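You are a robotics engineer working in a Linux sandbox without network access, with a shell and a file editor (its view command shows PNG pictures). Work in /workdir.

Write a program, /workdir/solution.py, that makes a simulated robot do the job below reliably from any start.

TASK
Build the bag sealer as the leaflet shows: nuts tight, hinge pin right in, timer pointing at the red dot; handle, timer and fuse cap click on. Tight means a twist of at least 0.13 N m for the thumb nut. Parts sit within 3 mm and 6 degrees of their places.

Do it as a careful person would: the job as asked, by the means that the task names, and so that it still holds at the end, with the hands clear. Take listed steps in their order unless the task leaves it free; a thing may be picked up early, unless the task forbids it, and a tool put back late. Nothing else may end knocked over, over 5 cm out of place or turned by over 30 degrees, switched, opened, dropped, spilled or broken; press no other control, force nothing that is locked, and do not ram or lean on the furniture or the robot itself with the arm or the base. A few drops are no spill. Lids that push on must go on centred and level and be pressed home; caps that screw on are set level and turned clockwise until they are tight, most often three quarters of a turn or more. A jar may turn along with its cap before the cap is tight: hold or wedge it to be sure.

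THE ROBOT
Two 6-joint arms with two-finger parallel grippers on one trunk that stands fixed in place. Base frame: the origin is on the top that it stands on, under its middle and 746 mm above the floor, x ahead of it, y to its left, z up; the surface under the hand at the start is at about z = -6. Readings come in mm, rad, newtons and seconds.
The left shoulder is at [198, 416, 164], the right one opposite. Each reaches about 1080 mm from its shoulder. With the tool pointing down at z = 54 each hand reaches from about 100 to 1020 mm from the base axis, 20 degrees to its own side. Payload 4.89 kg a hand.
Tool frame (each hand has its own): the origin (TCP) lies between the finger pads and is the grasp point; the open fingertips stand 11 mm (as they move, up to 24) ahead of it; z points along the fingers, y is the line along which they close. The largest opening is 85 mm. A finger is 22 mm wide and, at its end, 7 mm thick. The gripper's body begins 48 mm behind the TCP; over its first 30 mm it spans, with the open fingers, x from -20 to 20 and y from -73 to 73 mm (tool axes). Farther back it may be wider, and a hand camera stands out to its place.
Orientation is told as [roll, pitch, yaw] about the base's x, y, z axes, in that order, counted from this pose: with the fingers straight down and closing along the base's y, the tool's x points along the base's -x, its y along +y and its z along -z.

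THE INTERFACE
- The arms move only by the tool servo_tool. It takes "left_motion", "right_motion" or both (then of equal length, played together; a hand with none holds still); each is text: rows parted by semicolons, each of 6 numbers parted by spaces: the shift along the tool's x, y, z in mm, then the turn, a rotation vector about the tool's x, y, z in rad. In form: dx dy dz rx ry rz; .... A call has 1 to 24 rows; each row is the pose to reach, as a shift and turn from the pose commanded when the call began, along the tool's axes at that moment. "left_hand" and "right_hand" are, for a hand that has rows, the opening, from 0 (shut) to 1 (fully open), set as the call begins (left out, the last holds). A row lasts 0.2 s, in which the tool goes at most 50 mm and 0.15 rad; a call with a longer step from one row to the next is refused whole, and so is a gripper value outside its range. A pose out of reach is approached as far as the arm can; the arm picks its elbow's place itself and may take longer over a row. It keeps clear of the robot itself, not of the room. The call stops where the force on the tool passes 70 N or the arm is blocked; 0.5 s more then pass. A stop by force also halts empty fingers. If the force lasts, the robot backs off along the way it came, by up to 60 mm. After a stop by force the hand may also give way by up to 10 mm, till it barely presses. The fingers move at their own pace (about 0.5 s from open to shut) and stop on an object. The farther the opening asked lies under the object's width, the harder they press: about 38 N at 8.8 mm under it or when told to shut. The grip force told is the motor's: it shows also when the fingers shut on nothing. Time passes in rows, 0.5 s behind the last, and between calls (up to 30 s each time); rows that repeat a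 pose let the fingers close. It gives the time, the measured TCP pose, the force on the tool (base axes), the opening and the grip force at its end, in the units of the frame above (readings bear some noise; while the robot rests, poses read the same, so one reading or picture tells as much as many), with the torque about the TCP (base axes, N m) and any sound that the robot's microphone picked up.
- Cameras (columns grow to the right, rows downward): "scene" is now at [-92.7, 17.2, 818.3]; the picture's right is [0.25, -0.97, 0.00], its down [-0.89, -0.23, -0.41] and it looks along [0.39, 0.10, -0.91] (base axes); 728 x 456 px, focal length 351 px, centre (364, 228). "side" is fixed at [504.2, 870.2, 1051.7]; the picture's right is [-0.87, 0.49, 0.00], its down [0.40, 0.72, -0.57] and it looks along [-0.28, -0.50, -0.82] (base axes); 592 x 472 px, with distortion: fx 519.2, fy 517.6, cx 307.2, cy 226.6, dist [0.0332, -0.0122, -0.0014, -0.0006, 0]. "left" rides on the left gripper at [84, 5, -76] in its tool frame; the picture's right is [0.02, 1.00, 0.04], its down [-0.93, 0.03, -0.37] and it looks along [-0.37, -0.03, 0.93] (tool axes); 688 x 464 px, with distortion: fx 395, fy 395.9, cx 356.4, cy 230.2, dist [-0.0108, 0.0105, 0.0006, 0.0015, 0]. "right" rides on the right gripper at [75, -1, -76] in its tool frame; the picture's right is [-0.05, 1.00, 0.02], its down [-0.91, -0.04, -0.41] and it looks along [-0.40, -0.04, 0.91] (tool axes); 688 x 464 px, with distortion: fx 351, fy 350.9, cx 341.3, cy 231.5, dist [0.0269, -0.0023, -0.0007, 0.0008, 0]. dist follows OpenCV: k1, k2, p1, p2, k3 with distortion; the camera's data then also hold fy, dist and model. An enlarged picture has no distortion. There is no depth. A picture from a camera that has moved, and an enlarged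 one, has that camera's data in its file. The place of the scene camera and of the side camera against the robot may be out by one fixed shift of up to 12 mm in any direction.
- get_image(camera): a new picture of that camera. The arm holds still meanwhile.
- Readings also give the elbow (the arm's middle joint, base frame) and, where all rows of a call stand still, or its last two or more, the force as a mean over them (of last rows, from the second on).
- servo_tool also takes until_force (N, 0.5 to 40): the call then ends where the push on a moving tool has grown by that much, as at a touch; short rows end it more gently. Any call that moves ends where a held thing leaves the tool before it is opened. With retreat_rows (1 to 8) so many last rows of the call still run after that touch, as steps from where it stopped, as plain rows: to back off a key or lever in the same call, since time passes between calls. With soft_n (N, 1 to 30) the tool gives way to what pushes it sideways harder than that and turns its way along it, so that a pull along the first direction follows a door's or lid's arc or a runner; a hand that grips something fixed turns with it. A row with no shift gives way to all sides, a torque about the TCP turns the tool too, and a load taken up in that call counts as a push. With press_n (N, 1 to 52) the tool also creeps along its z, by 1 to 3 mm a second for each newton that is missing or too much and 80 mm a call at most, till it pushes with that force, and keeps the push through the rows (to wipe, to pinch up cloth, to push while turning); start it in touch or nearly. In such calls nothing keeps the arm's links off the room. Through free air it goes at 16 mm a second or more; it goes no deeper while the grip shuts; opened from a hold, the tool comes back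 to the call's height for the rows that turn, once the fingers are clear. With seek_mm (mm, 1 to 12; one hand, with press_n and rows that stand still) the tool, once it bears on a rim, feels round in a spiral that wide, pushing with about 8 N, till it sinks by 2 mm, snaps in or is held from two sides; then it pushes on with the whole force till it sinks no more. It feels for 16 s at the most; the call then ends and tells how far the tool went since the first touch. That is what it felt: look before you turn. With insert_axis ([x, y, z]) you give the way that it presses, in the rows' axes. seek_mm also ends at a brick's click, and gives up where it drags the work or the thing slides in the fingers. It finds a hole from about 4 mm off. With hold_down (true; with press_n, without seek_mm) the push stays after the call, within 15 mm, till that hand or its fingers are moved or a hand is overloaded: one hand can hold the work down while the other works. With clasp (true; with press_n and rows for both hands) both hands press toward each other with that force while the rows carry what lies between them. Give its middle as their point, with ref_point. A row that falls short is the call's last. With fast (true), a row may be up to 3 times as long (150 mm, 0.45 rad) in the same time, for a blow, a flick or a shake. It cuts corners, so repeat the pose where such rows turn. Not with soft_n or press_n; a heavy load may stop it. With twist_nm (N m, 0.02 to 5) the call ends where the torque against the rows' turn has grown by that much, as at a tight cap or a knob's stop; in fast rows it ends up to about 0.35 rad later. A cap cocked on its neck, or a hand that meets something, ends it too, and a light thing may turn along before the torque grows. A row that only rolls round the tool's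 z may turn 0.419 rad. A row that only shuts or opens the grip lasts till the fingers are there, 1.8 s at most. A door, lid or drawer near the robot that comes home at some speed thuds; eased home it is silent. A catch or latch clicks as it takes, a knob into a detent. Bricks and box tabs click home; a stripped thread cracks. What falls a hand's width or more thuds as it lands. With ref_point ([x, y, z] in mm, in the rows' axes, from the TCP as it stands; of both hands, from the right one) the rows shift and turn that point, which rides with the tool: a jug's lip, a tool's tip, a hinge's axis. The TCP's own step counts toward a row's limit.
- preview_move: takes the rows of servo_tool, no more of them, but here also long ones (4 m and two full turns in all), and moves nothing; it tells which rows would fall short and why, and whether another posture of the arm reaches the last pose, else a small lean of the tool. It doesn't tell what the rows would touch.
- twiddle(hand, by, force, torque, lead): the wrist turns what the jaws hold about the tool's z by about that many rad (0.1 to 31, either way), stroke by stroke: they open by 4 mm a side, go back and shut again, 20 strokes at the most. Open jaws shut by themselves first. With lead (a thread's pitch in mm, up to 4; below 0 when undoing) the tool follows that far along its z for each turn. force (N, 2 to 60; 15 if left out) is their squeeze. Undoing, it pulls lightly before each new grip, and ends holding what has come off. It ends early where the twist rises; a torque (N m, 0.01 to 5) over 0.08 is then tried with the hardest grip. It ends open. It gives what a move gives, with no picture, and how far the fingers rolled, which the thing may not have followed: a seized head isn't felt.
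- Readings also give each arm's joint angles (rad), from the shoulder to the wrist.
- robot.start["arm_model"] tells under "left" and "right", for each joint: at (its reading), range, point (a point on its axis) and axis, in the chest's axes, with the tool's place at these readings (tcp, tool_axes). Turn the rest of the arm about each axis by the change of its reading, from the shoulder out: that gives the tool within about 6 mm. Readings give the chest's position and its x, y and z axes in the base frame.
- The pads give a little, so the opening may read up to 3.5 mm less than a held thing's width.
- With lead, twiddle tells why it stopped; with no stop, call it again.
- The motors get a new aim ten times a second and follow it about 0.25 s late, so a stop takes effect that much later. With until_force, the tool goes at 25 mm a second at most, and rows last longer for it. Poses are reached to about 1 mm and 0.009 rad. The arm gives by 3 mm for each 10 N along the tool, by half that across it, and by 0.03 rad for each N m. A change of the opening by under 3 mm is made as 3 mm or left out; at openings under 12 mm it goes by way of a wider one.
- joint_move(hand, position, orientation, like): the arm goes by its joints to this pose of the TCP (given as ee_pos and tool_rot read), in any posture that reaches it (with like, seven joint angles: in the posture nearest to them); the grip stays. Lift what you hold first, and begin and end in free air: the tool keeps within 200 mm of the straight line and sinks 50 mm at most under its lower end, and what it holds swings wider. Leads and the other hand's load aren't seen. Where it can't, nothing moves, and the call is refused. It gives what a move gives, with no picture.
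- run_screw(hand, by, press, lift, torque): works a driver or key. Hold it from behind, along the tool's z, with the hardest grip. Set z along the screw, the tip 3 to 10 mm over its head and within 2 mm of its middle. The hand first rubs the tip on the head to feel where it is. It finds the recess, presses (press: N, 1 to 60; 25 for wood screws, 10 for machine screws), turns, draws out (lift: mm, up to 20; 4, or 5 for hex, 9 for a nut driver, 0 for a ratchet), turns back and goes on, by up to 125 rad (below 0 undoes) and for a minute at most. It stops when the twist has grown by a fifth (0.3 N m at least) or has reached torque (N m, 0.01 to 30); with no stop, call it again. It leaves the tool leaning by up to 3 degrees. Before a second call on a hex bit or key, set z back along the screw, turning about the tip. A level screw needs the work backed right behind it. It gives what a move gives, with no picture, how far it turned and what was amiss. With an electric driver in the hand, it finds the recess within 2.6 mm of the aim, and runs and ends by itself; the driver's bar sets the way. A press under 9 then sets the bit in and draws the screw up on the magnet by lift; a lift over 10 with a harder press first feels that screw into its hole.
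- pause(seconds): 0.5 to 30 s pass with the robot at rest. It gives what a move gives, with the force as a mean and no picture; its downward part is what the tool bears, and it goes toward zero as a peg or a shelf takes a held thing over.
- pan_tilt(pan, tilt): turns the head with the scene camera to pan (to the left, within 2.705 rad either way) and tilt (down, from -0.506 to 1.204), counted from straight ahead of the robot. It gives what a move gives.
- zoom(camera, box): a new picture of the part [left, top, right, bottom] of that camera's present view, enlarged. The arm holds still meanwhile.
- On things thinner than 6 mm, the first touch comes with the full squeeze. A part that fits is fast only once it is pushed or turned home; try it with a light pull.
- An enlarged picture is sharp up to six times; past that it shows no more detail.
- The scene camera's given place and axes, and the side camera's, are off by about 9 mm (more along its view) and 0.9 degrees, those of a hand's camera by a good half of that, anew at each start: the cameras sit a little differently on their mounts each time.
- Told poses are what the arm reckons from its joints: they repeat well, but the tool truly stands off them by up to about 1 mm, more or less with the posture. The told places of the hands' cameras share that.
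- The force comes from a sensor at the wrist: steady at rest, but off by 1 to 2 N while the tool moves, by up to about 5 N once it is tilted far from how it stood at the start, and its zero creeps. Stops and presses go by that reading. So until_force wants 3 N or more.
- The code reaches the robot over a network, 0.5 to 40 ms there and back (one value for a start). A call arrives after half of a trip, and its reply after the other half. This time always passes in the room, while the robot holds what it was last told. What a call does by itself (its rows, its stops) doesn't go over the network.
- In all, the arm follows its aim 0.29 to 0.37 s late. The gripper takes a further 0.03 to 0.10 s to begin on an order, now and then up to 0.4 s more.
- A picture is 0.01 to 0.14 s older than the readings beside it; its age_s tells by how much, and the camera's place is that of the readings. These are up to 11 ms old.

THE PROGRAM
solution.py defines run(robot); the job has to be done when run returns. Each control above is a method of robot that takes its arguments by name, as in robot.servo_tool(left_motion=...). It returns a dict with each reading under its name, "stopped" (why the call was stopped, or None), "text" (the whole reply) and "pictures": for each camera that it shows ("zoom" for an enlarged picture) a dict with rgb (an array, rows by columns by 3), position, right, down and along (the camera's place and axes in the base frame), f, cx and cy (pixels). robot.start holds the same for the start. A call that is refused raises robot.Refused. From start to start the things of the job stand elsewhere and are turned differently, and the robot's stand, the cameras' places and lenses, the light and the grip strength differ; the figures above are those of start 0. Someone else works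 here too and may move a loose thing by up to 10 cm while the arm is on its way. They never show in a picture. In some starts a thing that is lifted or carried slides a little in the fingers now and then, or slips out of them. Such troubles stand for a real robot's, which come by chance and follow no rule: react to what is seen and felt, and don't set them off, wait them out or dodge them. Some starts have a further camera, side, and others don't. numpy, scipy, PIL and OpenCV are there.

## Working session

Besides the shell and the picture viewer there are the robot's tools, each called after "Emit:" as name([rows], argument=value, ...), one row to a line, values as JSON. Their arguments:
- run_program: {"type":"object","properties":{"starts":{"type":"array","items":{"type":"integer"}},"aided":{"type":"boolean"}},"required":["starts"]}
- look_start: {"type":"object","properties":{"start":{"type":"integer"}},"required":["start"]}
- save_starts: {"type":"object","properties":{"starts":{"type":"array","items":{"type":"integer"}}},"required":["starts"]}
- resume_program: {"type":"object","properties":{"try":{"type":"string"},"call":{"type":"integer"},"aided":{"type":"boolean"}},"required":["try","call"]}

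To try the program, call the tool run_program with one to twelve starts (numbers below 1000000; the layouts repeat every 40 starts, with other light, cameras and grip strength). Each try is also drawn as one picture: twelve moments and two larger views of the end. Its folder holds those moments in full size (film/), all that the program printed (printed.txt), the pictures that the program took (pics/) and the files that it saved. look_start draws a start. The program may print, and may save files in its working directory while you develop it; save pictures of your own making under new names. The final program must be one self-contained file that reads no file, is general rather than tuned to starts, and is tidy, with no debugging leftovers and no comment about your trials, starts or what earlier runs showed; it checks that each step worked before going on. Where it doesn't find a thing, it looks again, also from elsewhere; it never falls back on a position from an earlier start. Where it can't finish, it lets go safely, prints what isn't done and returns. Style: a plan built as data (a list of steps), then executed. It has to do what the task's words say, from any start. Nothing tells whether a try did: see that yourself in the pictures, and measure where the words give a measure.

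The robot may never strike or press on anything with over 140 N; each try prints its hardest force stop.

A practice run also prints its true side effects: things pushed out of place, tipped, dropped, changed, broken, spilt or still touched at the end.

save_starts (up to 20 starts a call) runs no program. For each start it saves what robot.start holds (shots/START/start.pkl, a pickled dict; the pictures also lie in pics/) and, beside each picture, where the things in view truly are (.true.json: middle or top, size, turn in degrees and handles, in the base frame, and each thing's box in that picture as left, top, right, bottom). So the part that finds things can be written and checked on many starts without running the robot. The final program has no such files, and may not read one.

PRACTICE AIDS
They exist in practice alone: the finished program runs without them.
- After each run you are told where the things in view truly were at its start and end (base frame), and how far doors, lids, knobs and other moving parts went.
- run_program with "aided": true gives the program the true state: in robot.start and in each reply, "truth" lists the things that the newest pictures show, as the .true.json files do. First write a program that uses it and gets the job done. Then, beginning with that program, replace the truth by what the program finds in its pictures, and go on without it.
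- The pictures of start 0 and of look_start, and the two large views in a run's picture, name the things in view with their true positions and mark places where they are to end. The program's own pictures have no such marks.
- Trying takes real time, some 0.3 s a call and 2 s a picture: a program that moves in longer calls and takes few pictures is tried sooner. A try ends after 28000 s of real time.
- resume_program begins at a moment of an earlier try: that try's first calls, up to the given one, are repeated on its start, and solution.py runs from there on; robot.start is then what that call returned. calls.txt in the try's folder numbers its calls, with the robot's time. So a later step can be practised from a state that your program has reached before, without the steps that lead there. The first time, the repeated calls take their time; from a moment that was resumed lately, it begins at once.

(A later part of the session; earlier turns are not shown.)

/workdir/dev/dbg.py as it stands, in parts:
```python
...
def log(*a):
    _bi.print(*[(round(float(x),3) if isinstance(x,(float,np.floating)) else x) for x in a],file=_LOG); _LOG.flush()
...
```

```bash
cd /workdir; cat src/j_grasp.py src/k_fit.py; cat dev/x_phys2.py dev/mk.sh dev/dbg.py dev/env.py
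```

```text
# ---------------------------------------------------------------- choosing a grasp

MOST_LEAN = 1.15


def lean(pose):
    return angle_between(pose[:3, 2], -EZ)


def opened(width, extra):
    return int(round(max(width + extra, 13)))


def load_of(kind, hold):
    balls = kind.shape.balls()
    return np.c_[apply(hold, balls[:, :3]), balls[:, 3]]


def posture_cost(rig, hand, poses, load=None):
    """How awkward it is for the arm to go through these poses; the first is the one that it works in."""
    ease = rig.ease(hand, poses, load) if lean(poses[0]) < MOST_LEAN else -1
    if ease < 4:
        return np.inf
    joints = joints_for(hand, poses[0])
    return 5 * lean(poses[0]) + 0.2 * max(35 - ease, 0) + 0.4 * joints[5] ** 2 + 8 * max(0.9 - joints[2], joints[2] - 2.4, 0)


def crowding_cost(clear):
    return np.inf if clear < -1.5 else max(4 - clear, 0) + 12 * max(1 - clear, 0)


def seating(bench, step, hand, hold, width, limit=np.inf):
    """The best way to bring the part to its seat in this hold: (cost, twin, how far short of it to let go)."""
    kind, seat = bench.kinds[step.name], bench.seat(step)
    things = [(bench.shape, bench.body)] + [(p.kind.shape, bench.pose(p)) for p in bench.parts if p.carrier == "body"]
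    fingers = np.vstack([hand_points(round(width)), hand_points(opened(width, 6))])
    best = (limit, None, None)
    for twin in kind.twins:
        goal, short = seat @ twin @ inverse(hold), 0.0
        while lean(goal) < MOST_LEAN and short < step.entry * bench.scale - 1.5 and 5 * lean(goal) + 0.4 * short < best[0]:
            clear = clearance(apply(shift(*short * seat[:3, 2]) @ goal, fingers), things, 2)
            if clear >= 1:
                hover = raised(shift(*(step.entry + step.margin) * seat[:3, 2]) @ goal, 45)
                cost = posture_cost(bench.rig, hand, [goal, hover], load_of(kind, hold)) + 0.4 * short + 2 - clear
                best = min(best, (cost, twin, short), key=lambda way: way[0])
                break
            short += 1.3 - clear
    return best


def takings(bench, part):
    """The ways to close the fingers on a loose part, cheapest first: (cost, grasp, the part in the tool's frame)."""
    pose, kind = bench.pose(part), part.kind
    floor = apply(pose, kind.shape.corners)[:, 2].min()
    floor -= 0.2 if kind.round or floor < bench.height + 12.5 else 5
    spins = [turn(np.arctan2(pose[2, 1], pose[2, 0]) * EZ) @ spin for spin in SPINS] if kind.round else [np.eye(4)]
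    ways = []
    for grasp, spin in itertools.product(kind.grasps, spins):
        goal = pose @ spin @ grasp.pose
        if goal[2, 2] < -np.cos(MOST_LEAN) and abs(goal[2, 1]) < 0.3 and (
                apply(goal, hand_points(round(grasp.width)))[:, 2].min() > floor + 1):
            tried = sum(norm(offset(goal, other) * (1, 1, 1, 25, 25, 25)) < 13 for other in part.shunned)
            ways.append((grasp.cost + 5 * lean(goal) + 12 * tried, grasp, inverse(spin @ grasp.pose)))
    return sorted(ways, key=lambda way: way[0])


@dataclass
class Choice:
    cost: float
    hand: str = None
    hold: np.ndarray = None     # the part in the tool's frame
    width: float = 0.0
    opening: int = 0


def finger_room(goal, width, things):
    """The cost of getting the fingers round a part among these things, and the opening to come with."""
    options = []
    for opening, cost in ((opened(width, 9), 0), (opened(width, 5), 2)):
        points = np.vstack([hand_points(round(width)), hand_points(opening), hand_points(opening) - 18 * EZ])
        options.append((cost + crowding_cost(clearance(apply(goal, points), things)), opening))
    return min(options)


def choose(bench, part, onward):
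    """The best hand and grasp for a loose part; onward(hand, grasp, hold, limit) is the cost of what is to follow."""
    best, things = Choice(np.inf), bench.things(but=part)
    for (cost, grasp, hold), hand in itertools.product(takings(bench, part), HANDS):
        if cost > best.cost - 2:
            break
        goal = bench.pose(part) @ inverse(hold)
        cost += onward(hand, grasp, hold, best.cost - cost)
        if cost < best.cost - 0.5:
            cost += posture_cost(bench.rig, hand, [goal, goal @ shift(z=-55), raised(goal, 90)]) - 5 * lean(goal)
        if cost < best.cost - 0.5:
            crowding, opening = finger_room(goal, grasp.width, things)
            best = min(best, Choice(cost + crowding, hand, hold, grasp.width, opening), key=lambda choice: choice.cost)
    return best


# ---------------------------------------------------------------- taking a part

def pick(bench, part, choice):
    """Look at the part closely from two sides, take it and lift it."""
    rig, hand, kind, pose = bench.rig, choice.hand, part.kind, bench.pose(part)
    goal, middle = pose @ inverse(choice.hold), apply(pose, part.kind.shape.middle)
    near = goal @ shift(z=-55)
    asides = [turned_about(goal @ shift(-15, 0, -back), middle, angle * goal[:3, axis])
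              for axis, angle in ((0, 0.5), (0, -0.5), (1, 0.4), (1, -0.4), (0, 0.25), (0, -0.25)) for back in (100, 60)]
    aside = next((aside for aside in asides if rig.ease(hand, [aside, near]) > 10 and rig.route(hand, aside)[0] >= 0), near)
    rig.travel(hand, aside, 60, then=[near, goal])
    views = close_ups(bench, hand, kind, pose, 10)
    rig.move(hand, near, settle=1)
    views += close_ups(bench, hand, kind, pose, 8)
    fit = fit_part(kind, pose, views, bench.things(but=part))
    log("pick fit", fit.score, fit.count, offset(pose, fit.pose) * (1, 1, 1, 57, 57, 57), "z", fit.pose[2, 3] - bench.height)  # DEV
    if fit.score < 0.4:
        bench.forget(part)
        raise Trouble(f"the {kind.name} is no longer where it was seen")
    bench.put(part, with_pointer(kind, fit.pose, views))
    if norm(offset(pose, bench.pose(part)) * (1, 1, 1, 25, 25, 25)) > 5:
        raise Trouble(f"the {kind.name} lies otherwise than it seemed")
    goal = bench.pose(part) @ inverse(choice.hold)
    over = tip_depth(choice.width) - apply(choice.hold, kind.shape.corners)[:, 2].min() + 3
    rig.move(hand, goal @ shift(z=-over), choice.opening)
    rig.land(hand, goal @ shift(z=-over), apply(goal, (0, 0, 20)), (0.4, 0.4, 0.35, 0.004, 0.004, 0.004))
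    if rig.push(hand, over * goal[:3, 2], 4.5, 4.0) > 1.0:
        part.shunned += [goal, goal @ turn(PI * EZ)]
        rig.move(hand, near)
        raise Trouble(f"the fingers met something beside the {kind.name}")
    gap = rig.grip(hand, choice.width - kind.squeeze, 3)
    bench.put(part, bench.pose(part), hand)
    if not -4.5 < gap - choice.width < 2.0:
        part.shunned += [goal, goal @ turn(PI * EZ)]
        let_go(bench, part)
        raise Trouble(f"the fingers closed to {gap:.1f} mm on the {kind.name}, not to {choice.width:.1f}")
    rig.move(hand, raised(rig.aims[hand], 36), stride=9)
    check_hold(bench, part)


def check_hold(bench, part):
    if bench.rig.gap(part.carrier) < min(grasp.width for grasp in part.kind.grasps) - 4.5:
        bench.forget(part)
        raise Trouble(f"the {part.kind.name} has slipped out of the fingers")


def let_go(bench, part, carrier="table", back=35):
    """Open the fingers a little and draw them off the part."""
    rig, hand = bench.rig, part.carrier
    bench.put(part, bench.pose(part), carrier)
    rig.grip(hand, opened(rig.gap(hand), 7), 3)
    rig.move(hand, rig.aims[hand] @ shift(z=-back), stride=12)
# ---------------------------------------------------------------- watching the work with both cameras

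def watch(bench, hand, kind, pose, poses):
    """Put the other hand's camera where it sees the part at this pose from another side than the working hand's."""
    rig, watcher = bench.rig, OTHER[hand]
    needed, foci = rig.sweep(hand, [rig.pose(hand), *poses]), apply(pose, kind.foci)
    points = (foci[:, None] + circle(3 * EZ, EZ, 9, 6)[0]).reshape(-1, 3)
    blinds, bulk = [(finger_shape(rig.gap(hand), 0), poses[0]), (bench.shape, bench.body)], rig.bulk(hand, joints_for(hand, poses[0]))
    centre, own_eye = foci.mean(0), place_of(poses[0] @ rig.mount(hand))
    options = []
    for view in [rig.pose(watcher)] + [rig.aimed(watcher, centre, distance, yaw, pitch) for distance in (230, 300, 400)
                                       for yaw in np.arange(16) * PI / 8 for pitch in (-0.3, -0.55)]:
        joints, eye = joints_for(watcher, view), place_of(view @ rig.mount(watcher))
        if joints is not None:
            seen = rig.frames(watcher, view, points) & in_sight(eye, points, blinds + [(finger_shape(FULL_GAP, 4), view)], bulk)
            spread = norm(np.cross(unit(eye - centre), unit(own_eye - centre)))
            effort = np.abs(joints - rig.joints(watcher)).max()
            options.append((seen.mean() * min(spread, 0.85) - norm(eye - centre) / 1500 - 0.04 * effort - 0.05 * (effort > 0.02), view))
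    for _, view in sorted(options, key=lambda option: -option[0]):
        if rig.ease(watcher, [view]) > 12 and ball_gap(rig.balls(watcher, joints_for(watcher, view)), needed) > 32:
            clear, way, _ = rig.route(watcher, view, rig.balls(hand))
            if clear >= 0:
                rig.follow(watcher, way, FULL_GAP, settle=1)
                return
    rig.make_way(watcher, needed)


def both_views(bench, hand, part):
    """Close-ups of a part on or over the body by both cameras, which the body itself brings into agreement."""
    rig, views = bench.rig, []
    bench.body[2, 3] = bench.height
    for eye, slack in ((OTHER[hand], (3, 3, 1, 0.002, 0.002, 0.02)), (hand, (0.6, 0.6, 0.25, 0, 0, 0.0007))):
        if not rig.frames(eye, rig.pose(eye), apply(bench.pose(part), [part.kind.shape.middle])).all():
            continue
        own = close_ups(bench, eye, part.kind, bench.pose(part), 12) + [rig.look(eye, bench.on_body(LANDMARKS), 30)]
        fit = fit_edges(bench.shape, bench.body, own, slack, (3, 1.5, 0.8, 0.5, 0.35), 1.0, bench.things()[1:])
        log("  body", eye, fit.score, fit.count, offset(bench.body, fit.pose) * (1, 1, 1, 57, 57, 57))  # DEV
        if eye == hand:
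            bench.body = fit.pose
        else:
            moved, play = offset(bench.body, fit.pose) * (1, 1, 0, 0, 0, 1), np.array([0.8, 0.8, 0, 0, 0, 0.0025])
            bench.body = nudged(bench.body, moved - np.clip(moved, -play, play))
        for view in own:
            view.pose = bench.body @ inverse(fit.pose) @ view.pose
        views += own
    return views


def measure(bench, hand, part, guesses=()):
    """See where the part is, in the fingers or on the body: as expected, or as one of the guesses has it."""
    kind, views = part.kind, both_views(bench, hand, part)
    pose, blinds = bench.pose(part), bench.things(but=part)
    fit = best_fit([fit_part(kind, start, views, blinds) for start in (pose, *guesses)])
    axes = bench.rig.pose(hand)[:3, :3]  # DEV
    log("  part", fit.score, fit.count, np.r_[offset(pose, fit.pose)[:3] @ axes, 57 * offset(pose, fit.pose)[3:] @ axes], fit.sag)  # DEV
    part.sag = fit.sag
    bench.put(part, with_pointer(kind, fit.pose, views))


def misfit(bench, part, step):
    """How the part stands off its seat: sideways at most, how high at each of its foci, and by what angle."""
    local = inverse(bench.seat(step)) @ bench.pose(part)
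    twin = max(part.kind.twins, key=lambda twin: np.trace(inverse(twin) @ local))
    shifts = apply(local, part.kind.foci - part.sag * EZ) - apply(twin, part.kind.foci)
    angles = turn_of(local @ inverse(twin))
    log("  misfit", shifts.ravel(), np.degrees(angles))  # DEV
    return norm(shifts[:, :2]).max(), shifts[:, 2], norm(angles[:2] if part.kind.twins is SPINS else angles)


def inspect(bench, hand, part, step):
    """Look how a part that has been let go sits; it may have sunk toward its seat."""
    seat, pose = bench.seat(step), bench.pose(part)
    high = (apply(pose, part.kind.shape.middle) - apply(seat, part.kind.shape.middle)) @ seat[:3, 2]
    measure(bench, hand, part, [shift(*-sunk * seat[:3, 2]) @ pose for sunk in np.arange(high, 2, -4)])
    return misfit(bench, part, step)


# ---------------------------------------------------------------- setting a part in

FINE, FINE_ROUND = (0.22, 0.22, 0.6, 0.003, 0.003, 0.0018), (0.25, 0.25, 0.35, 0.006, 0.006, 0.006)


def set_in(bench, part, step):
    """Carry the held part to its seat, line it up by sight and lower it till it bears or the fingers must let go."""
    rig, hand = bench.rig, part.carrier
    _, twin, short = seating(bench, step, hand, part.local, rig.gap(hand))
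    if twin is None:
        raise Trouble(f"the {step.name} cannot be brought to its seat in this grip")

    def seated(height):
        return bench.seat(step) @ shift(z=height) @ twin

    def tool(height):
        return seated(height) @ inverse(part.local)

    hover = step.entry * bench.scale + step.margin
    rig.travel(hand, raised(tool(hover), 22), then=[tool(0)], settle=0)
    watch(bench, hand, part.kind, seated(hover), [tool(hover), tool(0), raised(tool(0), 70)])
    measure(bench, hand, part)
    hover += max(part.sag, 0)
    rig.move(hand, tool(hover), stride=12, settle=1)
    measure(bench, hand, part)
    rig.land(hand, tool(hover), place_of(seated(hover)), FINE_ROUND if part.kind.round else FINE)
    left = rig.push(hand, (short - hover) * bench.seat(step)[:3, 2], 5, 2.0)
    log("SET IN", step.name, "short", short, "left", left)  # DEV
    return short, left


def press(bench, hand, point, force, but=None):
    """Press straight down on the point with shut fingers; tells the height at which they bear."""
    rig = bench.rig
    things = bench.things(but)
    poses = [tool_pose(point + tip_depth(0) * EZ, yaw_of(rig.pose(hand)) + PI + yaw) for yaw in np.arange(12) * PI / 6]
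    pose = min(poses, key=lambda pose: posture_cost(rig, hand, [pose]) + 3 * norm(offset(rig.pose(hand), pose)[3:])
               + crowding_cost(clearance(apply(raised(pose, 1), hand_points(0)), things)))
    rig.travel(hand, raised(pose, 20), settle=0)
    rig.move(hand, raised(pose, 6), 0, stride=4)
    rig.push(hand, -30 * EZ, min(force, 8), 3.0)
    if force > 8:
        rig.send(hand, [rig.aims[hand]] * 8, press_n=force)
    height = rig.pose(hand)[2, 3] - tip_depth(0)
    log("PRESS", force, (height - bench.height) / bench.scale, rig.force(hand))  # DEV
    rig.move(hand, raised(pose, 20))
    return height
@dataclass
class Step:
    name: str
    seat: np.ndarray
    entry: float
    margin: float = 4.0
PLAN=[Step("insulating bar",shift(-24,20,51),7,7),Step("heating strip",shift(-24,20,63),7),Step("non-stick cover",shift(-24,20,58),17,5),
 Step("clamp strip",shift(-24,-5,59),16),Step("clamp strip",shift(-24,45,59),16),*[Step("thumb nut",shift(x,y,65),10) for x,y in STUDS],
 Step("ceramic fuse",shift(-127,-44,47),28),Step("timer knob",level((-24,-39,59),PI),11.2),Step("fuse cap",shift(-127,-44,60),20),
 Step("pressure arm",shift(-4.3,20,66),27),Step("hinge pin",frame((125,41.5,87),EZ,-EY),38),Step("arm handle",shift(-115,20,98),12)]
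def run(robot):
    rig=Rig(robot); G={}
    try: go(rig,robot,G)
    finally: _dump(truth=robot.start['truth'],**G)
def stub(bench,T):
    rig=bench.rig
    for t in T.values():
        n=t['name']
        if n not in bench.kinds: continue
        k=bench.kinds[n]; H={'timer knob':18,'fuse cap':24}.get(n)
        P=level(t['centre'],np.radians(t['yaw']))@shift(z=-(H*bench.scale/2 if H else k.shape.middle[2]))
        if n=='hinge pin': P=frame(t['centre'],EZ,-heading(yaw_of(rig.table)))@shift(z=-26*bench.scale)
        p=Part(k,P); bench.put(p,P); p.odd=n!='hinge pin' and t['tilt']>5
def go(rig,robot,G):
    TAG[0]='cal'; bench=set_up(rig); G.update(body=bench.body,scale=bench.scale,table=rig.table,leaflet=rig.leaflet)
    T={}; TAG[0]='survey'; V=[]
    for x,y in SURVEY:
        try: h=look_down(bench,apply(rig.table,(x,y,0)))
        except Trouble as e: print('survey',e); h=None
        if h:
            V.append(rig.look(h))
            for t in rig.truth: T[(t['name'],tuple(np.round(np.array(t['centre'])/1)))]=t
    G['all']=list(T.values())
    U={}
    for t in T.values():
        if not any(u['name']==t['name'] and norm(np.array(u['centre'])-t['centre'])<5 for u in U.values()): U[len(U)]=t
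    stub(bench,U); log('parts',len(bench.parts))
    for p in bench.parts:
        if p.kind.name in('pressure arm','hinge pin'):
            P=p.local; m=apply(P,p.kind.shape.middle)
            f=best_fit([fit_part(p.kind,turned_about(P,m,a*EZ),V,()) for a in ((0,PI) if p.kind.name[0]=='p' else np.arange(18)*PI/9)]); bench.put(p,f.pose); log(p.kind.name,f.score)
    for step in [PLAN[0],PLAN[2]]+PLAN[9:]:
        TAG[0]=step.name; log('=======',step.name)
        try: one(bench,step)
        except Trouble as e:
            print(step.name,e)
            for h in HANDS:
                if bench.held(h): return
    log(rig.sounds)
def one(bench,step):
        rig=bench.rig
        for attempt in range(3):
            try:
                part=next((p for p in bench.parts if p.kind.name==step.name and p.carrier=='table' and not p.odd),None)
                if part is None: return
                cache={}
                def onward(hand,grasp,hold,limit):
                    key=(hand,grasp,None if len(part.kind.twins)>4 else hold.tobytes())
                    if key not in cache: cache[key]=seating(bench,step,hand,hold,grasp.width,limit)[0]
                    return cache[key]
                t0=_time.process_time(); c=choose(bench,part,onward); log('choice',c.cost,c.hand,c.width,c.opening,None if c.hold is None else apply(inverse(c.hold),(0,0,tip_depth(c.width))),'cpu',_time.process_time()-t0)
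                if c.hand is None: return
                pick(bench,part,c); break
            except Trouble as e: log('TROUBLE',e)
        else: return
        h=c.hand; short,left=set_in(bench,part,step); n=step.name; axis=bench.seat(step)[:3,2]; misfit(bench,part,step)
        if n in('timer knob','fuse cap','arm handle'):
            for F in (12,24,36,50):
                k=len(rig.sounds); rig.send(h,[rig.aims[h]]*6,press_n=F); log('PRESSED',F,misfit(bench,part,step)[1],rig.sounds[k:])
                if len(rig.sounds)>k: break
            rig.send(h,[rig.aims[h]]*2)
        if n=='hinge pin':
            for F in (10,20,30,40):
                rig.push(h,-(misfit(bench,part,step)[1][0]-short+F*.15)*axis,F); log('PUSHED',F,misfit(bench,part,step)[1],rig.sounds[-1:]); measure(bench,h,part)
                if misfit(bench,part,step)[1][0]<short+1: break
            rig.push(h,-(short+5)*axis,25); log('PUSHED END',misfit(bench,part,step)[1])
        if n=='pressure arm':
            rig.push(h,3*bench.body[:3,0],4,1.2); log('SLID'); misfit(bench,part,step)
        let_go(bench,part,'body'); m=inspect(bench,h,part,step)[1]
        if n=='ceramic fuse':
            for F in (15,30,48):
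                z=press(bench,h,apply(bench.pose(part),part.kind.foci[0]*2),F,part); bench.put(part,raised(bench.seat(step),z-apply(bench.seat(step),part.kind.foci[0]*2)[2]))
            inspect(bench,h,part,step)
        if n in('timer knob','fuse cap','arm handle'):
            press(bench,h,apply(bench.pose(part),part.kind.foci[0]*2+EZ),48,part); inspect(bench,h,part,step)
        if n in('non-stick cover','clamp strip','heating strip','insulating bar'):
            for f,d in zip(apply(bench.pose(part),part.kind.foci*(0.75 if n[0]=='c' else 1,1,2)-part.sag*EZ),m):
                if d>1.5: press(bench,h,f,8,part)
            if m.max()>1.5: inspect(bench,h,part,step)
#!/bin/bash
# usage: mk.sh tailfile   (dev build)
cd /workdir; (for f in src/[a-y]_*.py; do cat $f; echo; echo; done; cat dev/dbg.py; for f in "$@"; do cat dev/$f; done) > solution.py; python3 -m py_compile solution.py

# ---- DEV ONLY
import pickle as _pickle, time as _time, builtins as _bi
_META=[]; _RIG=[None]; TAG=['']; _N=[0]; _LOG=open('log.txt','w'); _T0=_time.time()
np.set_printoptions(precision=2,suppress=True,linewidth=170)
def log(*a):
    _bi.print(*[(round(float(x),3) if isinstance(x,(float,np.floating)) else x) for x in a],file=_LOG); _LOG.flush()
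def print(*a):
    _bi.print(*a); log('PRINT',*a)
_call0=Rig.call
def _call(self,control,**a):
    _RIG[0]=self
    try: r=_call0(self,control,**a)
    except Exception as e:
        log('   REFUSED',control,str(e)[:200]); raise
    _N[0]+=1
    if r.get('truth'): self.truth=r['truth']
    if control in('get_image','zoom'):
        h=a['camera']
        _META.append(dict(tag=TAG[0],cam=h,call=_N[0],now={k:v for k,v in self.now.items() if k not in('pictures','text','arm_model','truth')},truth=r.get('truth'),error=self.lenses[h].error.copy() if h in self.lenses else None,base=getattr(self.lenses.get(h),'base',np.eye(4)).copy()))
        log(f"   pic {len(_META)-1} {h} {a.get('box','')}")
    else:
        hs=[h for h in HANDS if h+'_motion' in a or a.get('hand')==h]
        extra=[l for l in r['text'].split('\n') if not l.startswith(('left_','right_','time_s','chest','head','stops so far')) and 'joints allow' not in l]
        log(f"   #{_N[0]} t={r.get('time_s')} {control[:5]}",*[f"{k.split('_')[-1] if 'hand' in k else k}={round(v*(85 if k.endswith('_hand') else 1),2) if isinstance(v,float) else v}" for k,v in a.items() if 'motion' not in k],*[f"{h[0]} n={a.get(h+'_motion','').count(';')+1} p={r[h+'_ee_pos']} r={r[h+'_tool_rot']} F={r[h+'_contact_force']} T={r[h+'_ft_torque']} gap={r[h+'_finger_gap']}/{r[h+'_grip_force']}".replace(', ',',') for h in hs],' | '.join(extra))
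    return r
Rig.call=_call
def _dump(**k):
    log('real time',_time.time()-_T0,'cpu',_time.process_time())
    _pickle.dump(dict(meta=_META,**k),open('meta.pkl','wb'))
import glob,json,pickle,os,sys,time
for _f in sorted(glob.glob('/workdir/src/[a-z]_*.py')):
    exec(compile(open(_f).read(),_f,'exec'))
sys.path.insert(0,'/workdir/dev')
from mont import mont
from truth import truth
np.set_printoptions(precision=2,suppress=True,linewidth=170)
def loadpic(f):
    d=json.load(open(f[:-4]+'.json')); d['rgb']=cv2.imread(f)[...,::-1].copy()
    for k in ('position','right','down','along'): d[k]=np.array(d[k])
    return d
def draw(view,items,k=1.0,spacing=1.0,r=10):
    im=cv2.resize(view.rgb[...,::-1],None,fx=k,fy=k,interpolation=cv2.INTER_CUBIC)
    for n,(shape,pose) in enumerate(items):
        loc,_=shape.edges(apply(inverse(pose),view.eye),spacing)
        P=apply(pose,loc); P=P[view.sees(P,items)]
        for u,v in (view.project(P)+0.5)*k-0.5: cv2.circle(im,(int(u*16),int(v*16)),r,[(0,255,0),(255,0,255),(0,255,255)][n%3],-1,cv2.LINE_AA,4)
    return im
def loadrun(d):
    d=glob.glob('/workdir/runs/'+d)[0]
    m=pickle.load(open(d+'/meta.pkl','rb'))
    fs=sorted([f for f in glob.glob(d+'/pics/*.png') if not os.path.basename(f).startswith('000_')],key=lambda f:int(os.path.basename(f).split('_')[0]))
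    if len(fs)!=len(m['meta']): print('MISMATCH',len(fs),len(m['meta']))
    m['lenses']={h:Lens(loadpic(d+f'/pics/000_{h}.png')) for h in ('left','right','scene') if os.path.exists(d+f'/pics/000_{h}.png')}
    for x,f in zip(m['meta'],fs):
        x['file']=f; h=x['cam']
        if h in HANDS:
            r=x['now'][h+'_tool_rot']; x['tool']=x.get('base',np.eye(4))@tool_pose(x['now'][h+'_ee_pos'],r[2],r[1],r[0]); x['gap']=x['now'][h+'_finger_gap']
            if x.get('error') is not None and h in m['lenses']: m['lenses'][h].error=x['error']; m['lenses'][h].base=x.get('base',np.eye(4))
    m['dir']=d
    return m
def viewof(m,x,blind=True):
    if isinstance(x,int): x=m['meta'][x]
    v=View(loadpic(x['file']),m['lenses'][x['cam']],[(finger_shape(x['gap'],0.8),x['tool'])] if blind and 'tool' in x else [])
    v.meta=x
    return v
def loadcal(s):
    m=loadrun(f'006_start{s}'); cal=pickle.load(open(f'/workdir/dev/cal{s}.pkl','rb'))
    for h in HANDS: m['lenses'][h].error=cal[h][0]
    m['scale']=np.mean([cal[h][2] for h in HANDS]); m['z']=np.mean([cal[h][1][2,3] for h in HANDS]); m['body']=cal['left'][1]
    return m
def loadstart(s): return pickle.load(open(f'/workdir/shots/{s}/start.pkl','rb'))
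```

```bash
cd /workdir; for s in 17; do echo "##### $s"; grep -n -A70 "======= ceramic fuse" runs/011_start$s/log.txt | grep -v " pic " | cut -c1-330; done; tail -3 runs/011_start*/log.txt | cut -c1-300
```

```text
##### 17
238:======= ceramic fuse
239-choice 6.029 right 5.683 15 [ 0.  0. 18.] cpu 4.617
240-   #186 t=204.6 servo l n=24 p=[502.0,622.4,198.1] r=[0.0,0.002,0.646] F=[0.2,0.3,0.3] T=[-0.02,0.02,0.01] gap=27.1/0.1 
241-   #187 t=210.0 servo l n=24 p=[-131.3,884.6,274.1] r=[-0.003,0.0,2.166] F=[0.6,0.5,0.4] T=[-0.07,0.11,0.04] gap=27.1/0.1 
242-   #188 t=211.0 servo l n=1 p=[-160.7,872.9,277.9] r=[-0.002,0.002,2.231] F=[0.9,0.5,-0.2] T=[-0.05,0.14,0.03] gap=27.1/0.1 
243-   #189 t=215.3 servo hand=60.0 r n=18 p=[330.7,273.7,134.6] r=[0.498,0.0,0.402] F=[1.6,-0.5,0.7] T=[0.03,0.15,0.04] gap=60.0/0.0 
245-   #191 t=216.9 servo r n=5 p=[292.8,323.5,105.2] r=[-0.003,-0.003,0.401] F=[-0.2,-0.4,-0.4] T=[0.08,-0.04,0.0] gap=60.0/0.1 
247-pick fit 0.812 217 [ 0.84  0.12 -0.18  0.   -0.    0.01] z 7.877
248-   #193 t=218.5 servo hand=15.0 r n=1 p=[293.5,324.3,64.6] r=[0.0,-0.005,0.401] F=[-0.5,-0.5,0.1] T=[0.1,-0.1,-0.02] gap=14.8/0.1 
249-   #194 t=219.6 servo r n=2 p=[293.5,324.3,64.7] r=[0.0,-0.005,0.401] F=[-0.5,-0.7,-0.1] T=[0.11,-0.1,-0.01] gap=14.8/0.0 
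250-   #195 t=220.6 servo r n=2 p=[293.7,324.4,64.7] r=[0.002,-0.002,0.402] F=[-0.1,-0.4,0.5] T=[0.06,-0.03,-0.01] gap=14.8/0.1 
251-   #196 t=222.1 servo until_force=4.5 r n=4 p=[293.6,324.3,49.7] r=[0.002,-0.002,0.402] F=[0.2,-0.3,0.6] T=[0.05,0.0,0.0] gap=14.8/0.0 
252-   #197 t=223.5 servo hand=0.0 r n=3 p=[293.6,324.3,49.7] r=[0.002,-0.002,0.402] F=[0.3,-0.2,0.4] T=[0.05,0.03,0.0] gap=5.5/46.0 
253-   #198 t=225.2 servo r n=5 p=[293.4,323.9,86.4] r=[0.002,-0.002,0.402] F=[-0.1,-0.7,-0.3] T=[0.11,-0.03,-0.01] gap=5.5/46.4 
254-   #199 t=227.9 servo r n=10 p=[177.8,53.6,136.9] r=[0.002,-0.007,1.018] F=[-0.4,-0.3,0.3] T=[0.05,-0.06,0.0] gap=5.5/45.8 
255-   #200 t=233.6 servo hand=85.0 l n=24 p=[410.5,456.3,260.5] r=[-0.222,-0.293,-0.55] F=[0.3,0.1,0.4] T=[0.01,0.05,0.02] gap=84.8/0.0 
256-   #201 t=236.8 servo hand=85.0 l n=13 p=[245.6,168.1,236.6] r=[0.003,-0.548,-1.971] F=[1.0,-0.3,0.8] T=[0.12,0.11,-0.03] gap=84.8/0.1 
259-  body left 0.718 1283 [-0.21  0.15  0.33 -0.01 -0.05 -0.01]
262-  body right 0.82 341 [ 0.05  0.16  0.08  0.    0.   -0.01]
263-  part 0.855 160 [ 0.41 -0.02 -0.29  0.    0.28  0.  ] 0.0
264-   #206 t=238.5 servo r n=3 p=[178.0,54.3,115.6] r=[0.002,-0.007,1.018] F=[-0.2,-0.6,0.1] T=[0.09,-0.03,0.01] gap=5.5/45.3 
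267-  body left 0.724 1369 [-0.23  0.06  0.25 -0.   -0.05 -0.04]
270-  body right 0.842 377 [-0.19  0.11  0.11  0.    0.    0.01]
271-  part 0.819 174 [ 0.01  0.17  0.29 -0.    0.   -0.01] 0.0
272-   #211 t=239.9 servo r n=2 p=[177.9,54.3,115.6] r=[0.002,-0.007,1.018] F=[0.2,-0.3,0.2] T=[0.06,0.02,0.0] gap=5.5/46.4 
273-   #212 t=241.0 servo r n=2 p=[177.9,54.5,115.5] r=[0.002,-0.007,1.018] F=[-0.2,-0.8,-0.2] T=[0.13,-0.05,-0.01] gap=5.5/46.3 
274-   #213 t=242.9 servo until_force=5 r n=11 p=[178.2,54.8,108.7] r=[0.002,-0.007,1.018] F=[-0.3,-0.4,-0.1] T=[0.13,-0.11,0.0] gap=5.5/46.2 stopped in row 7 (right hand): the force on the tool changed by as much as was asked; the commanded pose now lies on the row's line, as far along as the tool got
275-SET IN ceramic fuse short 9.844 left 13.443
276-  misfit [ 0.12  0.47 22.97] [ 0.   -0.    0.11]
277-   #214 t=244.3 servo hand=13.0 r n=3 p=[178.2,54.9,108.7] r=[0.002,-0.007,1.018] F=[-0.8,-0.5,0.1] T=[0.09,-0.14,-0.01] gap=12.8/0.1 
278-   #215 t=245.6 servo r n=3 p=[177.9,53.4,144.1] r=[0.002,-0.007,1.018] F=[-0.4,-0.5,0.0] T=[0.09,-0.07,-0.01] gap=12.8/0.0 
281-  body left 0.739 1385 [-0.07 -0.05  0.23 -0.   -0.05 -0.03]
284-  body right 0.814 430 [-0.02 -0.22  0.03  0.    0.   -0.  ]
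285-  part 0.846 364 [-0.03  0.12 -0.01  0.   -0.    0.  ] 0.0
286-  misfit [-0.01  0.47 22.99] [ 0.   -0.    0.11]
287-   #220 t=247.4 servo r n=1 p=[178.2,54.7,140.7] r=[-0.003,0.001,1.017] F=[0.1,-0.8,0.4] T=[0.13,0.0,0.0] gap=12.8/0.2 
288-   #221 t=248.8 servo hand=0.0 r n=4 p=[178.3,55.1,127.1] r=[-0.003,0.001,1.017] F=[-0.4,-0.5,0.2] T=[0.08,-0.07,0.0] gap=0.0/39.0 
289-   #222 t=250.4 servo until_force=8 r n=11 p=[178.3,55.1,120.0] r=[-0.003,0.001,1.017] F=[0.1,-0.5,0.4] T=[0.07,0.0,-0.01] gap=0.0/38.6 stopped in row 6 (right hand): the force on the tool changed by as much as was asked; the commanded pose now lies on the row's line, as far along as the tool got
290-   #223 t=252.7 servo press_n=15 r n=8 p=[178.1,55.8,115.7] r=[-0.003,-0.004,1.018] F=[-0.2,-0.7,14.6] T=[0.14,-0.06,0.0] gap=0.0/37.6 
291-PRESS 15 98.364 [-0.2 -0.7 14.6]
292-   #224 t=253.6 servo r n=1 p=[177.6,53.0,134.6] r=[0.005,0.005,1.018] F=[0.1,-0.4,-0.1] T=[0.07,0.0,-0.02] gap=0.0/39.1 
293-   #225 t=254.4 servo r n=1 p=[177.7,54.2,134.7] r=[0.005,0.005,1.018] F=[-0.2,-0.1,0.1] T=[0.03,-0.07,-0.01] gap=0.0/38.5 
294-   #226 t=255.9 servo hand=0.0 r n=4 p=[177.6,54.0,121.4] r=[0.005,0.005,1.018] F=[-0.1,-0.2,0.3] T=[0.03,-0.03,0.0] gap=0.0/38.6 
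295-   #227 t=257.3 servo until_force=8 r n=10 p=[178.3,54.7,116.0] r=[0.005,0.005,1.018] F=[0.4,0.2,1.5] T=[0.02,-0.02,0.0] gap=0.0/37.9 stopped in row 5 (right hand): the force on the tool changed by as much as was asked; the commanded pose now lies on the row's line, as far along as the tool got
296-   #228 t=259.6 servo press_n=30 r n=8 p=[178.1,55.1,112.6] r=[0.007,0.0,1.017] F=[-3.2,-4.9,30.0] T=[-0.02,0.08,0.0] gap=0.0/38.4 
297-PRESS 30 95.036 [-3.2 -4.9 30. ]
298-   #229 t=260.4 servo r n=1 p=[176.9,53.3,124.7] r=[-0.005,0.004,1.017] F=[0.2,-0.3,-0.4] T=[0.06,0.01,-0.01] gap=0.0/38.7 
299-PRINT ceramic fuse the right arm fell short of its way
300-======= timer knob
301-choice 1.059 left 24.037 33 [0.  0.  1.5] cpu 0.083
302-   #230 t=263.2 servo hand=60.0 l n=10 p=[493.5,277.8,120.1] r=[-0.494,-0.002,-1.419] F=[0.6,-0.5,1.6] T=[0.1,-0.05,0.01] gap=60.0/0.1 
304-   #232 t=264.9 servo l n=5 p=[435.3,284.2,90.1] r=[0.005,0.004,-1.417] F=[1.0,0.5,0.3] T=[-0.06,0.14,0.01] gap=60.0/0.1 
306-pick fit 0.854 290 [-0.51  0.55 -0.27  0.    0.   -0.01] z 8.315
307-TROUBLE the timer knob lies otherwise than it seemed
308-choice 2.237 left 24.037 33 [0.  0.  1.5] cpu 0.097tail: option used in invalid context -- 3
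```

```bash
cd /workdir; cat > dev/lg.sh <<'E'
#!/bin/bash
# usage: lg.sh rundir from-regex to-regex  -> compact log
awk -v a="$2" -v b="$3" '$0~a{p=1;print;next} p&&b!=""&&$0~b{p=0} p' /workdir/runs/$1/log.txt | grep -v "^   pic " | sed -E 's/stopped in row ([0-9]+) \((left|right) hand\): the force on the tool changed by as much as was asked; the commanded pose now lies on the row.s line, as far along as the tool got/STOP\1/; s/ T=\[[^]]*\]//; s/servo //; s/^ +//' | cut -c1-${W:-260}
E
chmod +x dev/lg.sh; for s in 17; do dev/lg.sh 011_start$s "== timer knob" | grep -E "===|press_n|until_force=([0-9]{2})|PRESS|PUSH|SLID|SET IN|misfit|TROUBLE|PRINT|70 N|real time|lick|sound" ; done; grep -h "real time" runs/011_start*/log.txt
```

```text
======= timer knob
TROUBLE the timer knob lies otherwise than it seemed
SET IN timer knob short 0.0 left 1.535
misfit [-0.08 -0.26  1.78] [-0.    0.   -0.03]
#265 t=306.2 press_n=12 l n=6 p=[246.1,-12.8,81.1] r=[0.0,0.007,-2.981] F=[-1.1,2.6,11.5] gap=24.0/38.5 
misfit [-0.44 -0.2   1.58] [-0.    0.   -0.03]
PRESSED 12 [1.58] []
#266 t=308.1 press_n=24 l n=6 p=[245.9,-12.2,79.9] r=[-0.002,0.007,-2.983] F=[-3.9,6.4,23.4] gap=24.0/38.2 heard: snap
misfit [ 0.17 -0.48  0.38] [-0.06 -0.1  -0.14]
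PRESSED 24 [0.38] []
#267 t=309.2 press_n=36 l n=6 p=[244.4,-11.1,77.5] r=[-0.003,0.002,-2.986] F=[-2.4,4.2,1.9] gap=24.0/38.0 stopped in row 4 (left hand): the force on the tool passed its limit at 70 N (the readings are from after the stop); the commanded pose is now the measure
misfit [ 2.05 -0.08 -2.03] [ 0.14 -0.3  -0.31]
PRESSED 36 [-2.03] []
#268 t=311.1 press_n=50 l n=6 p=[244.7,-11.4,77.5] r=[0.0,0.002,-2.986] F=[-10.3,16.7,50.9] gap=24.0/46.9 heard: pop
misfit [ 1.59 -0.06 -2.03] [ 0.24 -0.16 -0.32]
PRESSED 50 [-2.03] []
PRINT timer knob the left arm fell short of its way
======= fuse cap
SET IN fuse cap short 0.0 left 14.133
misfit [ 0.2   0.1  14.39] [-0.11 -0.03  0.05]
#305 t=367.6 press_n=12 r n=6 p=[176.7,56.9,98.0] r=[-0.014,0.0,1.014] F=[-2.1,-0.4,12.6] gap=18.8/38.4 
misfit [-0.27  0.73 13.99] [0.17 0.04 0.05]
PRESSED 12 [13.99] []
#306 t=369.5 press_n=24 r n=6 p=[176.7,57.2,96.8] r=[-0.014,0.002,1.014] F=[-3.3,-3.9,23.0] gap=18.8/38.6 
misfit [-0.48  0.91 12.79] [0.06 0.01 0.05]
PRESSED 24 [12.79] []
#307 t=371.3 press_n=36 r n=6 p=[176.9,56.9,88.5] r=[-0.014,-0.002,1.014] F=[-2.7,-4.6,28.2] gap=18.8/38.7 heard: snap
misfit [-0.14  0.92  4.48] [0.28 0.07 0.05]
PRESSED 36 [4.48] []
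#308 t=373.2 press_n=50 r n=6 p=[177.5,57.9,78.1] r=[-0.003,-0.002,1.014] F=[-2.2,-9.1,51.1] gap=18.8/36.6 
misfit [-0.65  1.99 -5.92] [0.11 0.68 0.05]
PRESSED 50 [-5.92] []
PRINT fuse cap the right arm fell short of its way
======= pressure arm
SET IN pressure arm short 0.0 left 0.655
misfit [ 0.11  0.05 -0.18  0.11  0.16  0.61] [ 0.   -0.21  0.03]
SLID
misfit [ 0.59 -0.22 -0.27  0.59 -0.55  0.08] [-0.   -0.09 -0.09]
misfit [ 1.41 -0.15 -0.01  1.41 -0.03  0.24] [ 0.   -0.06  0.03]
======= hinge pin
TROUBLE the hinge pin lies otherwise than it seemed
SET IN hinge pin short 7.03 left 0.466
misfit [-0.02 -0.21  7.48] [ 0.09 -0.01 -0.11]
misfit [-0.02 -0.21  7.48] [ 0.09 -0.01 -0.11]
#384 t=458.9 until_force=10 r n=1 p=[360.6,-93.9,98.1] r=[-0.014,-0.016,0.744] F=[-2.0,-4.7,0.4] gap=12.8/35.9 
misfit [-0.47 -0.21  6.68] [ 0.09  0.17 -0.  ]
PUSHED 10 [6.68] []
misfit [-1.31 -0.17  6.67] [0.01 1.88 0.  ]
#389 t=461.4 until_force=25 r n=7 p=[368.3,-86.6,98.7] r=[-0.014,-0.011,0.745] F=[-6.0,-9.5,2.3] gap=12.8/36.0 
misfit [-0.79 -0.02 -3.85] [0.06 2.17 0.  ]
PUSHED END [-3.85]
misfit [-4.62  1.5  -5.38] [ 0.73 -6.28 -0.09]
======= arm handle
SET IN arm handle short 0.0 left 1.08
misfit [0.18 0.43 0.89] [ 0.   -0.    0.05]
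#426 t=501.1 press_n=12 r n=6 p=[228.9,88.1,126.2] r=[-0.005,-0.002,1.03] F=[-1.0,-0.3,12.0] gap=33.6/42.1 
misfit [0.15 0.93 0.5 ] [0.22 0.06 0.05]
PRESSED 12 [0.5] []
#427 t=502.9 press_n=24 r n=6 p=[228.9,88.3,125.0] r=[-0.01,-0.004,1.028] F=[0.0,-2.0,22.1] gap=33.6/42.1 heard: snap
misfit [ 0.09  1.13 -0.7 ] [ 0.41 -0.19 -0.07]
PRESSED 24 [-0.7] []
#428 t=504.8 press_n=36 r n=6 p=[229.3,89.2,124.5] r=[-0.007,-0.01,1.028] F=[-1.6,-2.1,36.2] gap=33.6/42.2 
misfit [-0.37  2.14 -1.2 ] [ 0.69  0.07 -0.07]
PRESSED 36 [-1.2] []
#429 t=506.6 press_n=50 r n=6 p=[230.2,89.7,113.4] r=[-0.011,-0.012,1.031] F=[-0.7,-3.1,43.4] gap=33.1/42.2 
misfit [ -0.05   3.19 -12.29] [ 0.86 -0.12  0.1 ]
PRESSED 50 [-12.29] []
PRINT arm handle the right arm fell short of its way
real time 940.89 cpu 40.42
real time 828.837 cpu 39.046
real time 805.431 cpu 44.443
real time 940.89 cpu 40.42
real time 140.225 cpu 10.066
real time 138.173 cpu 9.914
real time 461.844 cpu 64.565
real time 652.363 cpu 31.889
real time 153.88 cpu 10.548
```

```bash
cd /workdir; grep -oh "heard: [a-z ,]*" runs/*/log.txt | sort | uniq -c; for s in 11 14 5 6; do echo "######## $s"; W=150 dev/lg.sh 011_start$s "== ceramic fuse" | grep -E "===|press_n|until_force=([0-9]{2})|PRESS |PUSH|SLID|SET IN|TROUBLE|PRINT|70 N|heard" | sed -E 's/ r=\[[^]]*\]//; s/ t=[0-9.]+//' ; done
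```

```text
      2 heard: pop
      7 heard: snap
      1 heard: snap 
######## 11
======= ceramic fuse
SET IN ceramic fuse short 8.978 left 15.964
#228 press_n=15 l n=8 p=[506.7,-21.3,114.8] F=[-0.1,1.0,15.1] gap=0.0/33.6 
PRESS 15 99.117 [-0.1  1.  15.1]
#233 press_n=30 l n=8 p=[506.8,-20.4,113.5] F=[-2.6,1.5,29.0] gap=0.0/33.6 
PRESS 30 97.719 [-2.6  1.5 29. ]
PRINT ceramic fuse the left arm fell short of its way
======= timer knob
TROUBLE the timer knob lies otherwise than it seemed
SET IN timer knob short 0.0 left 1.817
#267 press_n=12 l n=6 p=[481.4,72.6,79.8] F=[-3.0,1.3,12.4] gap=23.5/35.6 
#268 press_n=24 l n=6 p=[481.7,72.6,78.6] F=[-6.4,2.9,24.1] gap=23.5/35.8 
#269 press_n=36 l n=6 p=[481.2,73.0,76.5] F=[-3.5,0.6,3.0] gap=23.5/35.3 heard: snap | stopped in row 3 (left hand): the 
#270 press_n=50 l n=6 p=[481.6,73.0,76.4] F=[-15.0,6.6,50.0] gap=23.5/35.9 heard: pop
#272 hand=30.0 l n=3 p=[481.6,72.9,76.5] F=[-0.2,-0.4,0.2] gap=29.6/0.0 heard: snap
PRINT timer knob the left arm fell short of its way
======= fuse cap
SET IN fuse cap short 0.0 left 17.101
#302 press_n=12 l n=6 p=[505.6,-21.4,99.3] F=[1.4,0.2,11.1] gap=19.1/32.8 
#303 press_n=24 l n=6 p=[506.3,-21.7,97.5] F=[1.3,-0.1,23.8] gap=19.1/33.1 
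#304 press_n=36 l n=6 p=[506.5,-21.6,88.6] F=[-0.8,1.0,25.4] gap=18.8/32.1 
#305 press_n=50 l n=6 p=[506.1,-21.5,76.8] F=[-8.6,5.3,49.9] gap=18.3/31.4 
PRINT fuse cap the left arm fell short of its way
======= pressure arm
======= hinge pin
SET IN hinge pin short 0.539 left -0.401
#339 until_force=10 l n=1 p=[426.4,203.2,98.9] F=[1.4,0.2,-0.4] gap=12.8/35.2 
PUSHED 10 [-0.12] []
#344 until_force=25 l n=3 p=[422.3,202.5,99.5] F=[6.7,1.6,-1.6] gap=12.8/35.1 
PUSHED END [-4.1]
======= arm handle
SET IN arm handle short 0.0 left 0.061
#378 press_n=12 l n=6 p=[443.4,-20.6,94.8] F=[0.8,-1.0,0.0] gap=33.1/42.9 
#379 press_n=24 l n=6 p=[443.7,-20.7,91.0] F=[-5.2,0.7,24.0] gap=33.1/43.1 
#380 press_n=36 l n=6 p=[443.7,-20.9,90.7] F=[-7.8,3.6,35.9] gap=33.1/43.1 
#381 press_n=50 l n=6 p=[444.9,-21.5,82.0] F=[-4.3,0.9,46.3] gap=33.1/42.4 
PRINT arm handle the left arm fell short of its way
######## 14
======= ceramic fuse
SET IN ceramic fuse short 10.369 left 15.237
#207 press_n=15 r n=8 p=[415.6,-260.1,117.8] F=[0.3,0.5,12.6] gap=0.0/39.9 
PRESS 15 99.731 [ 0.3  0.5 12.6]
#212 press_n=30 r n=8 p=[414.7,-259.8,115.5] F=[-3.9,-0.2,29.2] gap=0.0/40.1 
PRESS 30 97.372 [-3.9 -0.2 29.2]
PRINT ceramic fuse the right arm fell short of its way
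======= timer knob
TROUBLE the timer knob lies otherwise than it seemed
SET IN timer knob short 0.0 left 1.222
#248 press_n=12 r n=6 p=[374.8,-167.4,80.4] F=[-2.8,-1.7,11.6] gap=25.2/49.4 
#249 press_n=24 r n=6 p=[374.8,-167.4,80.3] F=[-6.4,-3.3,25.3] gap=25.2/49.3 
#250 press_n=36 r n=6 p=[374.9,-167.2,76.7] F=[-7.4,-1.3,36.4] gap=24.8/48.6 
#251 press_n=50 r n=6 p=[374.9,-167.2,76.7] F=[-10.8,-2.8,50.1] gap=24.8/48.6 
PRINT timer knob the right arm fell short of its way
======= fuse cap
TROUBLE the fuse cap is no longer where it was seen
======= pressure arm
SET IN pressure arm short 0.0 left 0.431
SLID
======= hinge pin
SET IN hinge pin short 1.99 left 0.38
#337 until_force=10 l n=1 p=[296.8,-41.2,100.4] F=[2.9,0.6,-0.1] gap=13.7/40.1 
PUSHED 10 [1.15] []
#342 until_force=25 l n=4 p=[292.3,-43.0,101.2] F=[8.3,3.9,0.3] gap=13.7/39.8 
PUSHED END [-3.29]
======= arm handle
SET IN arm handle short 0.0 left 1.003
#382 press_n=12 l n=6 p=[351.4,-271.0,129.9] F=[-1.7,1.4,11.1] gap=34.4/49.0 
#383 press_n=24 l n=6 p=[351.3,-271.3,129.2] F=[-1.6,3.4,22.3] gap=34.4/48.9 
#384 press_n=36 l n=6 p=[351.6,-271.6,128.4] F=[-2.8,7.4,36.0] gap=34.4/48.3 heard: snap
#385 press_n=50 l n=6 p=[352.6,-272.5,117.0] F=[-2.2,3.0,39.5] gap=34.0/48.0 
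PRINT arm handle the left arm fell short of its way
######## 5
======= ceramic fuse
SET IN ceramic fuse short 10.561 left 13.367
#217 press_n=15 l n=8 p=[418.4,57.6,118.1] F=[-0.4,-0.1,14.0] gap=0.0/34.1 
PRESS 15 97.924 [-0.4 -0.1 14. ]
#222 press_n=30 l n=8 p=[417.0,58.8,117.2] F=[-4.1,1.6,29.9] gap=0.0/34.2 
PRESS 30 96.992 [-4.1  1.6 29.9]
PRINT ceramic fuse the left arm fell short of its way
======= timer knob
TROUBLE the timer knob lies otherwise than it seemed
TROUBLE the fingers met something beside the timer knob
TROUBLE the fingers met something beside the timer knob
======= fuse cap
TROUBLE the arms are in each other's way
TROUBLE the arms are in each other's way
TROUBLE the arms are in each other's way
======= pressure arm
TROUBLE the arms are in each other's way
TROUBLE the arms are in each other's way
TROUBLE the arms are in each other's way
======= hinge pin
TROUBLE the arms are in each other's way
TROUBLE the arms are in each other's way
TROUBLE the arms are in each other's way
======= arm handle
TROUBLE the arms are in each other's way
TROUBLE the arms are in each other's way
TROUBLE the arms are in each other's way
######## 6
======= ceramic fuse
SET IN ceramic fuse short 9.782 left 16.862
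#223 press_n=15 r n=8 p=[425.0,1.7,114.9] F=[1.1,-0.4,14.1] gap=0.0/33.1 
PRESS 15 101.807 [ 1.1 -0.4 14.1]
#228 press_n=30 r n=8 p=[424.9,1.7,108.1] F=[-1.7,-3.1,28.3] gap=0.0/32.9 
PRESS 30 94.92 [-1.7 -3.1 28.3]
PRINT ceramic fuse the right arm fell short of its way
======= timer knob
======= fuse cap
TROUBLE the fingers met something beside the fuse cap
SET IN fuse cap short 0.0 left 14.646
#268 press_n=12 r n=6 p=[424.6,1.8,94.4] F=[1.0,-2.2,11.7] gap=20.3/42.7 
#269 press_n=24 r n=6 p=[424.5,1.9,94.3] F=[-1.8,-4.5,23.9] gap=20.3/42.7 
#270 press_n=36 r n=6 p=[424.7,2.0,87.1] F=[-4.3,-4.2,32.6] gap=19.9/42.5 
#271 press_n=50 r n=6 p=[425.9,2.8,72.3] F=[-2.0,-2.1,43.3] gap=19.5/40.9 heard: snap
PRINT fuse cap the right arm fell short of its way
======= pressure arm
TROUBLE the right arm was stopped in row 4 (right hand): the held thing left the tool
======= hinge pin
SET IN hinge pin short 1.842 left 0.015
#316 until_force=10 l n=1 p=[236.4,-166.1,94.2] F=[-0.5,0.7,0.9] gap=13.7/33.1 
PUSHED 10 [0.48] []
#321 until_force=25 l n=4 p=[238.2,-169.0,94.6] F=[-6.2,9.6,3.3] gap=13.7/32.7 
PUSHED END [-2.42]
======= arm handle
```

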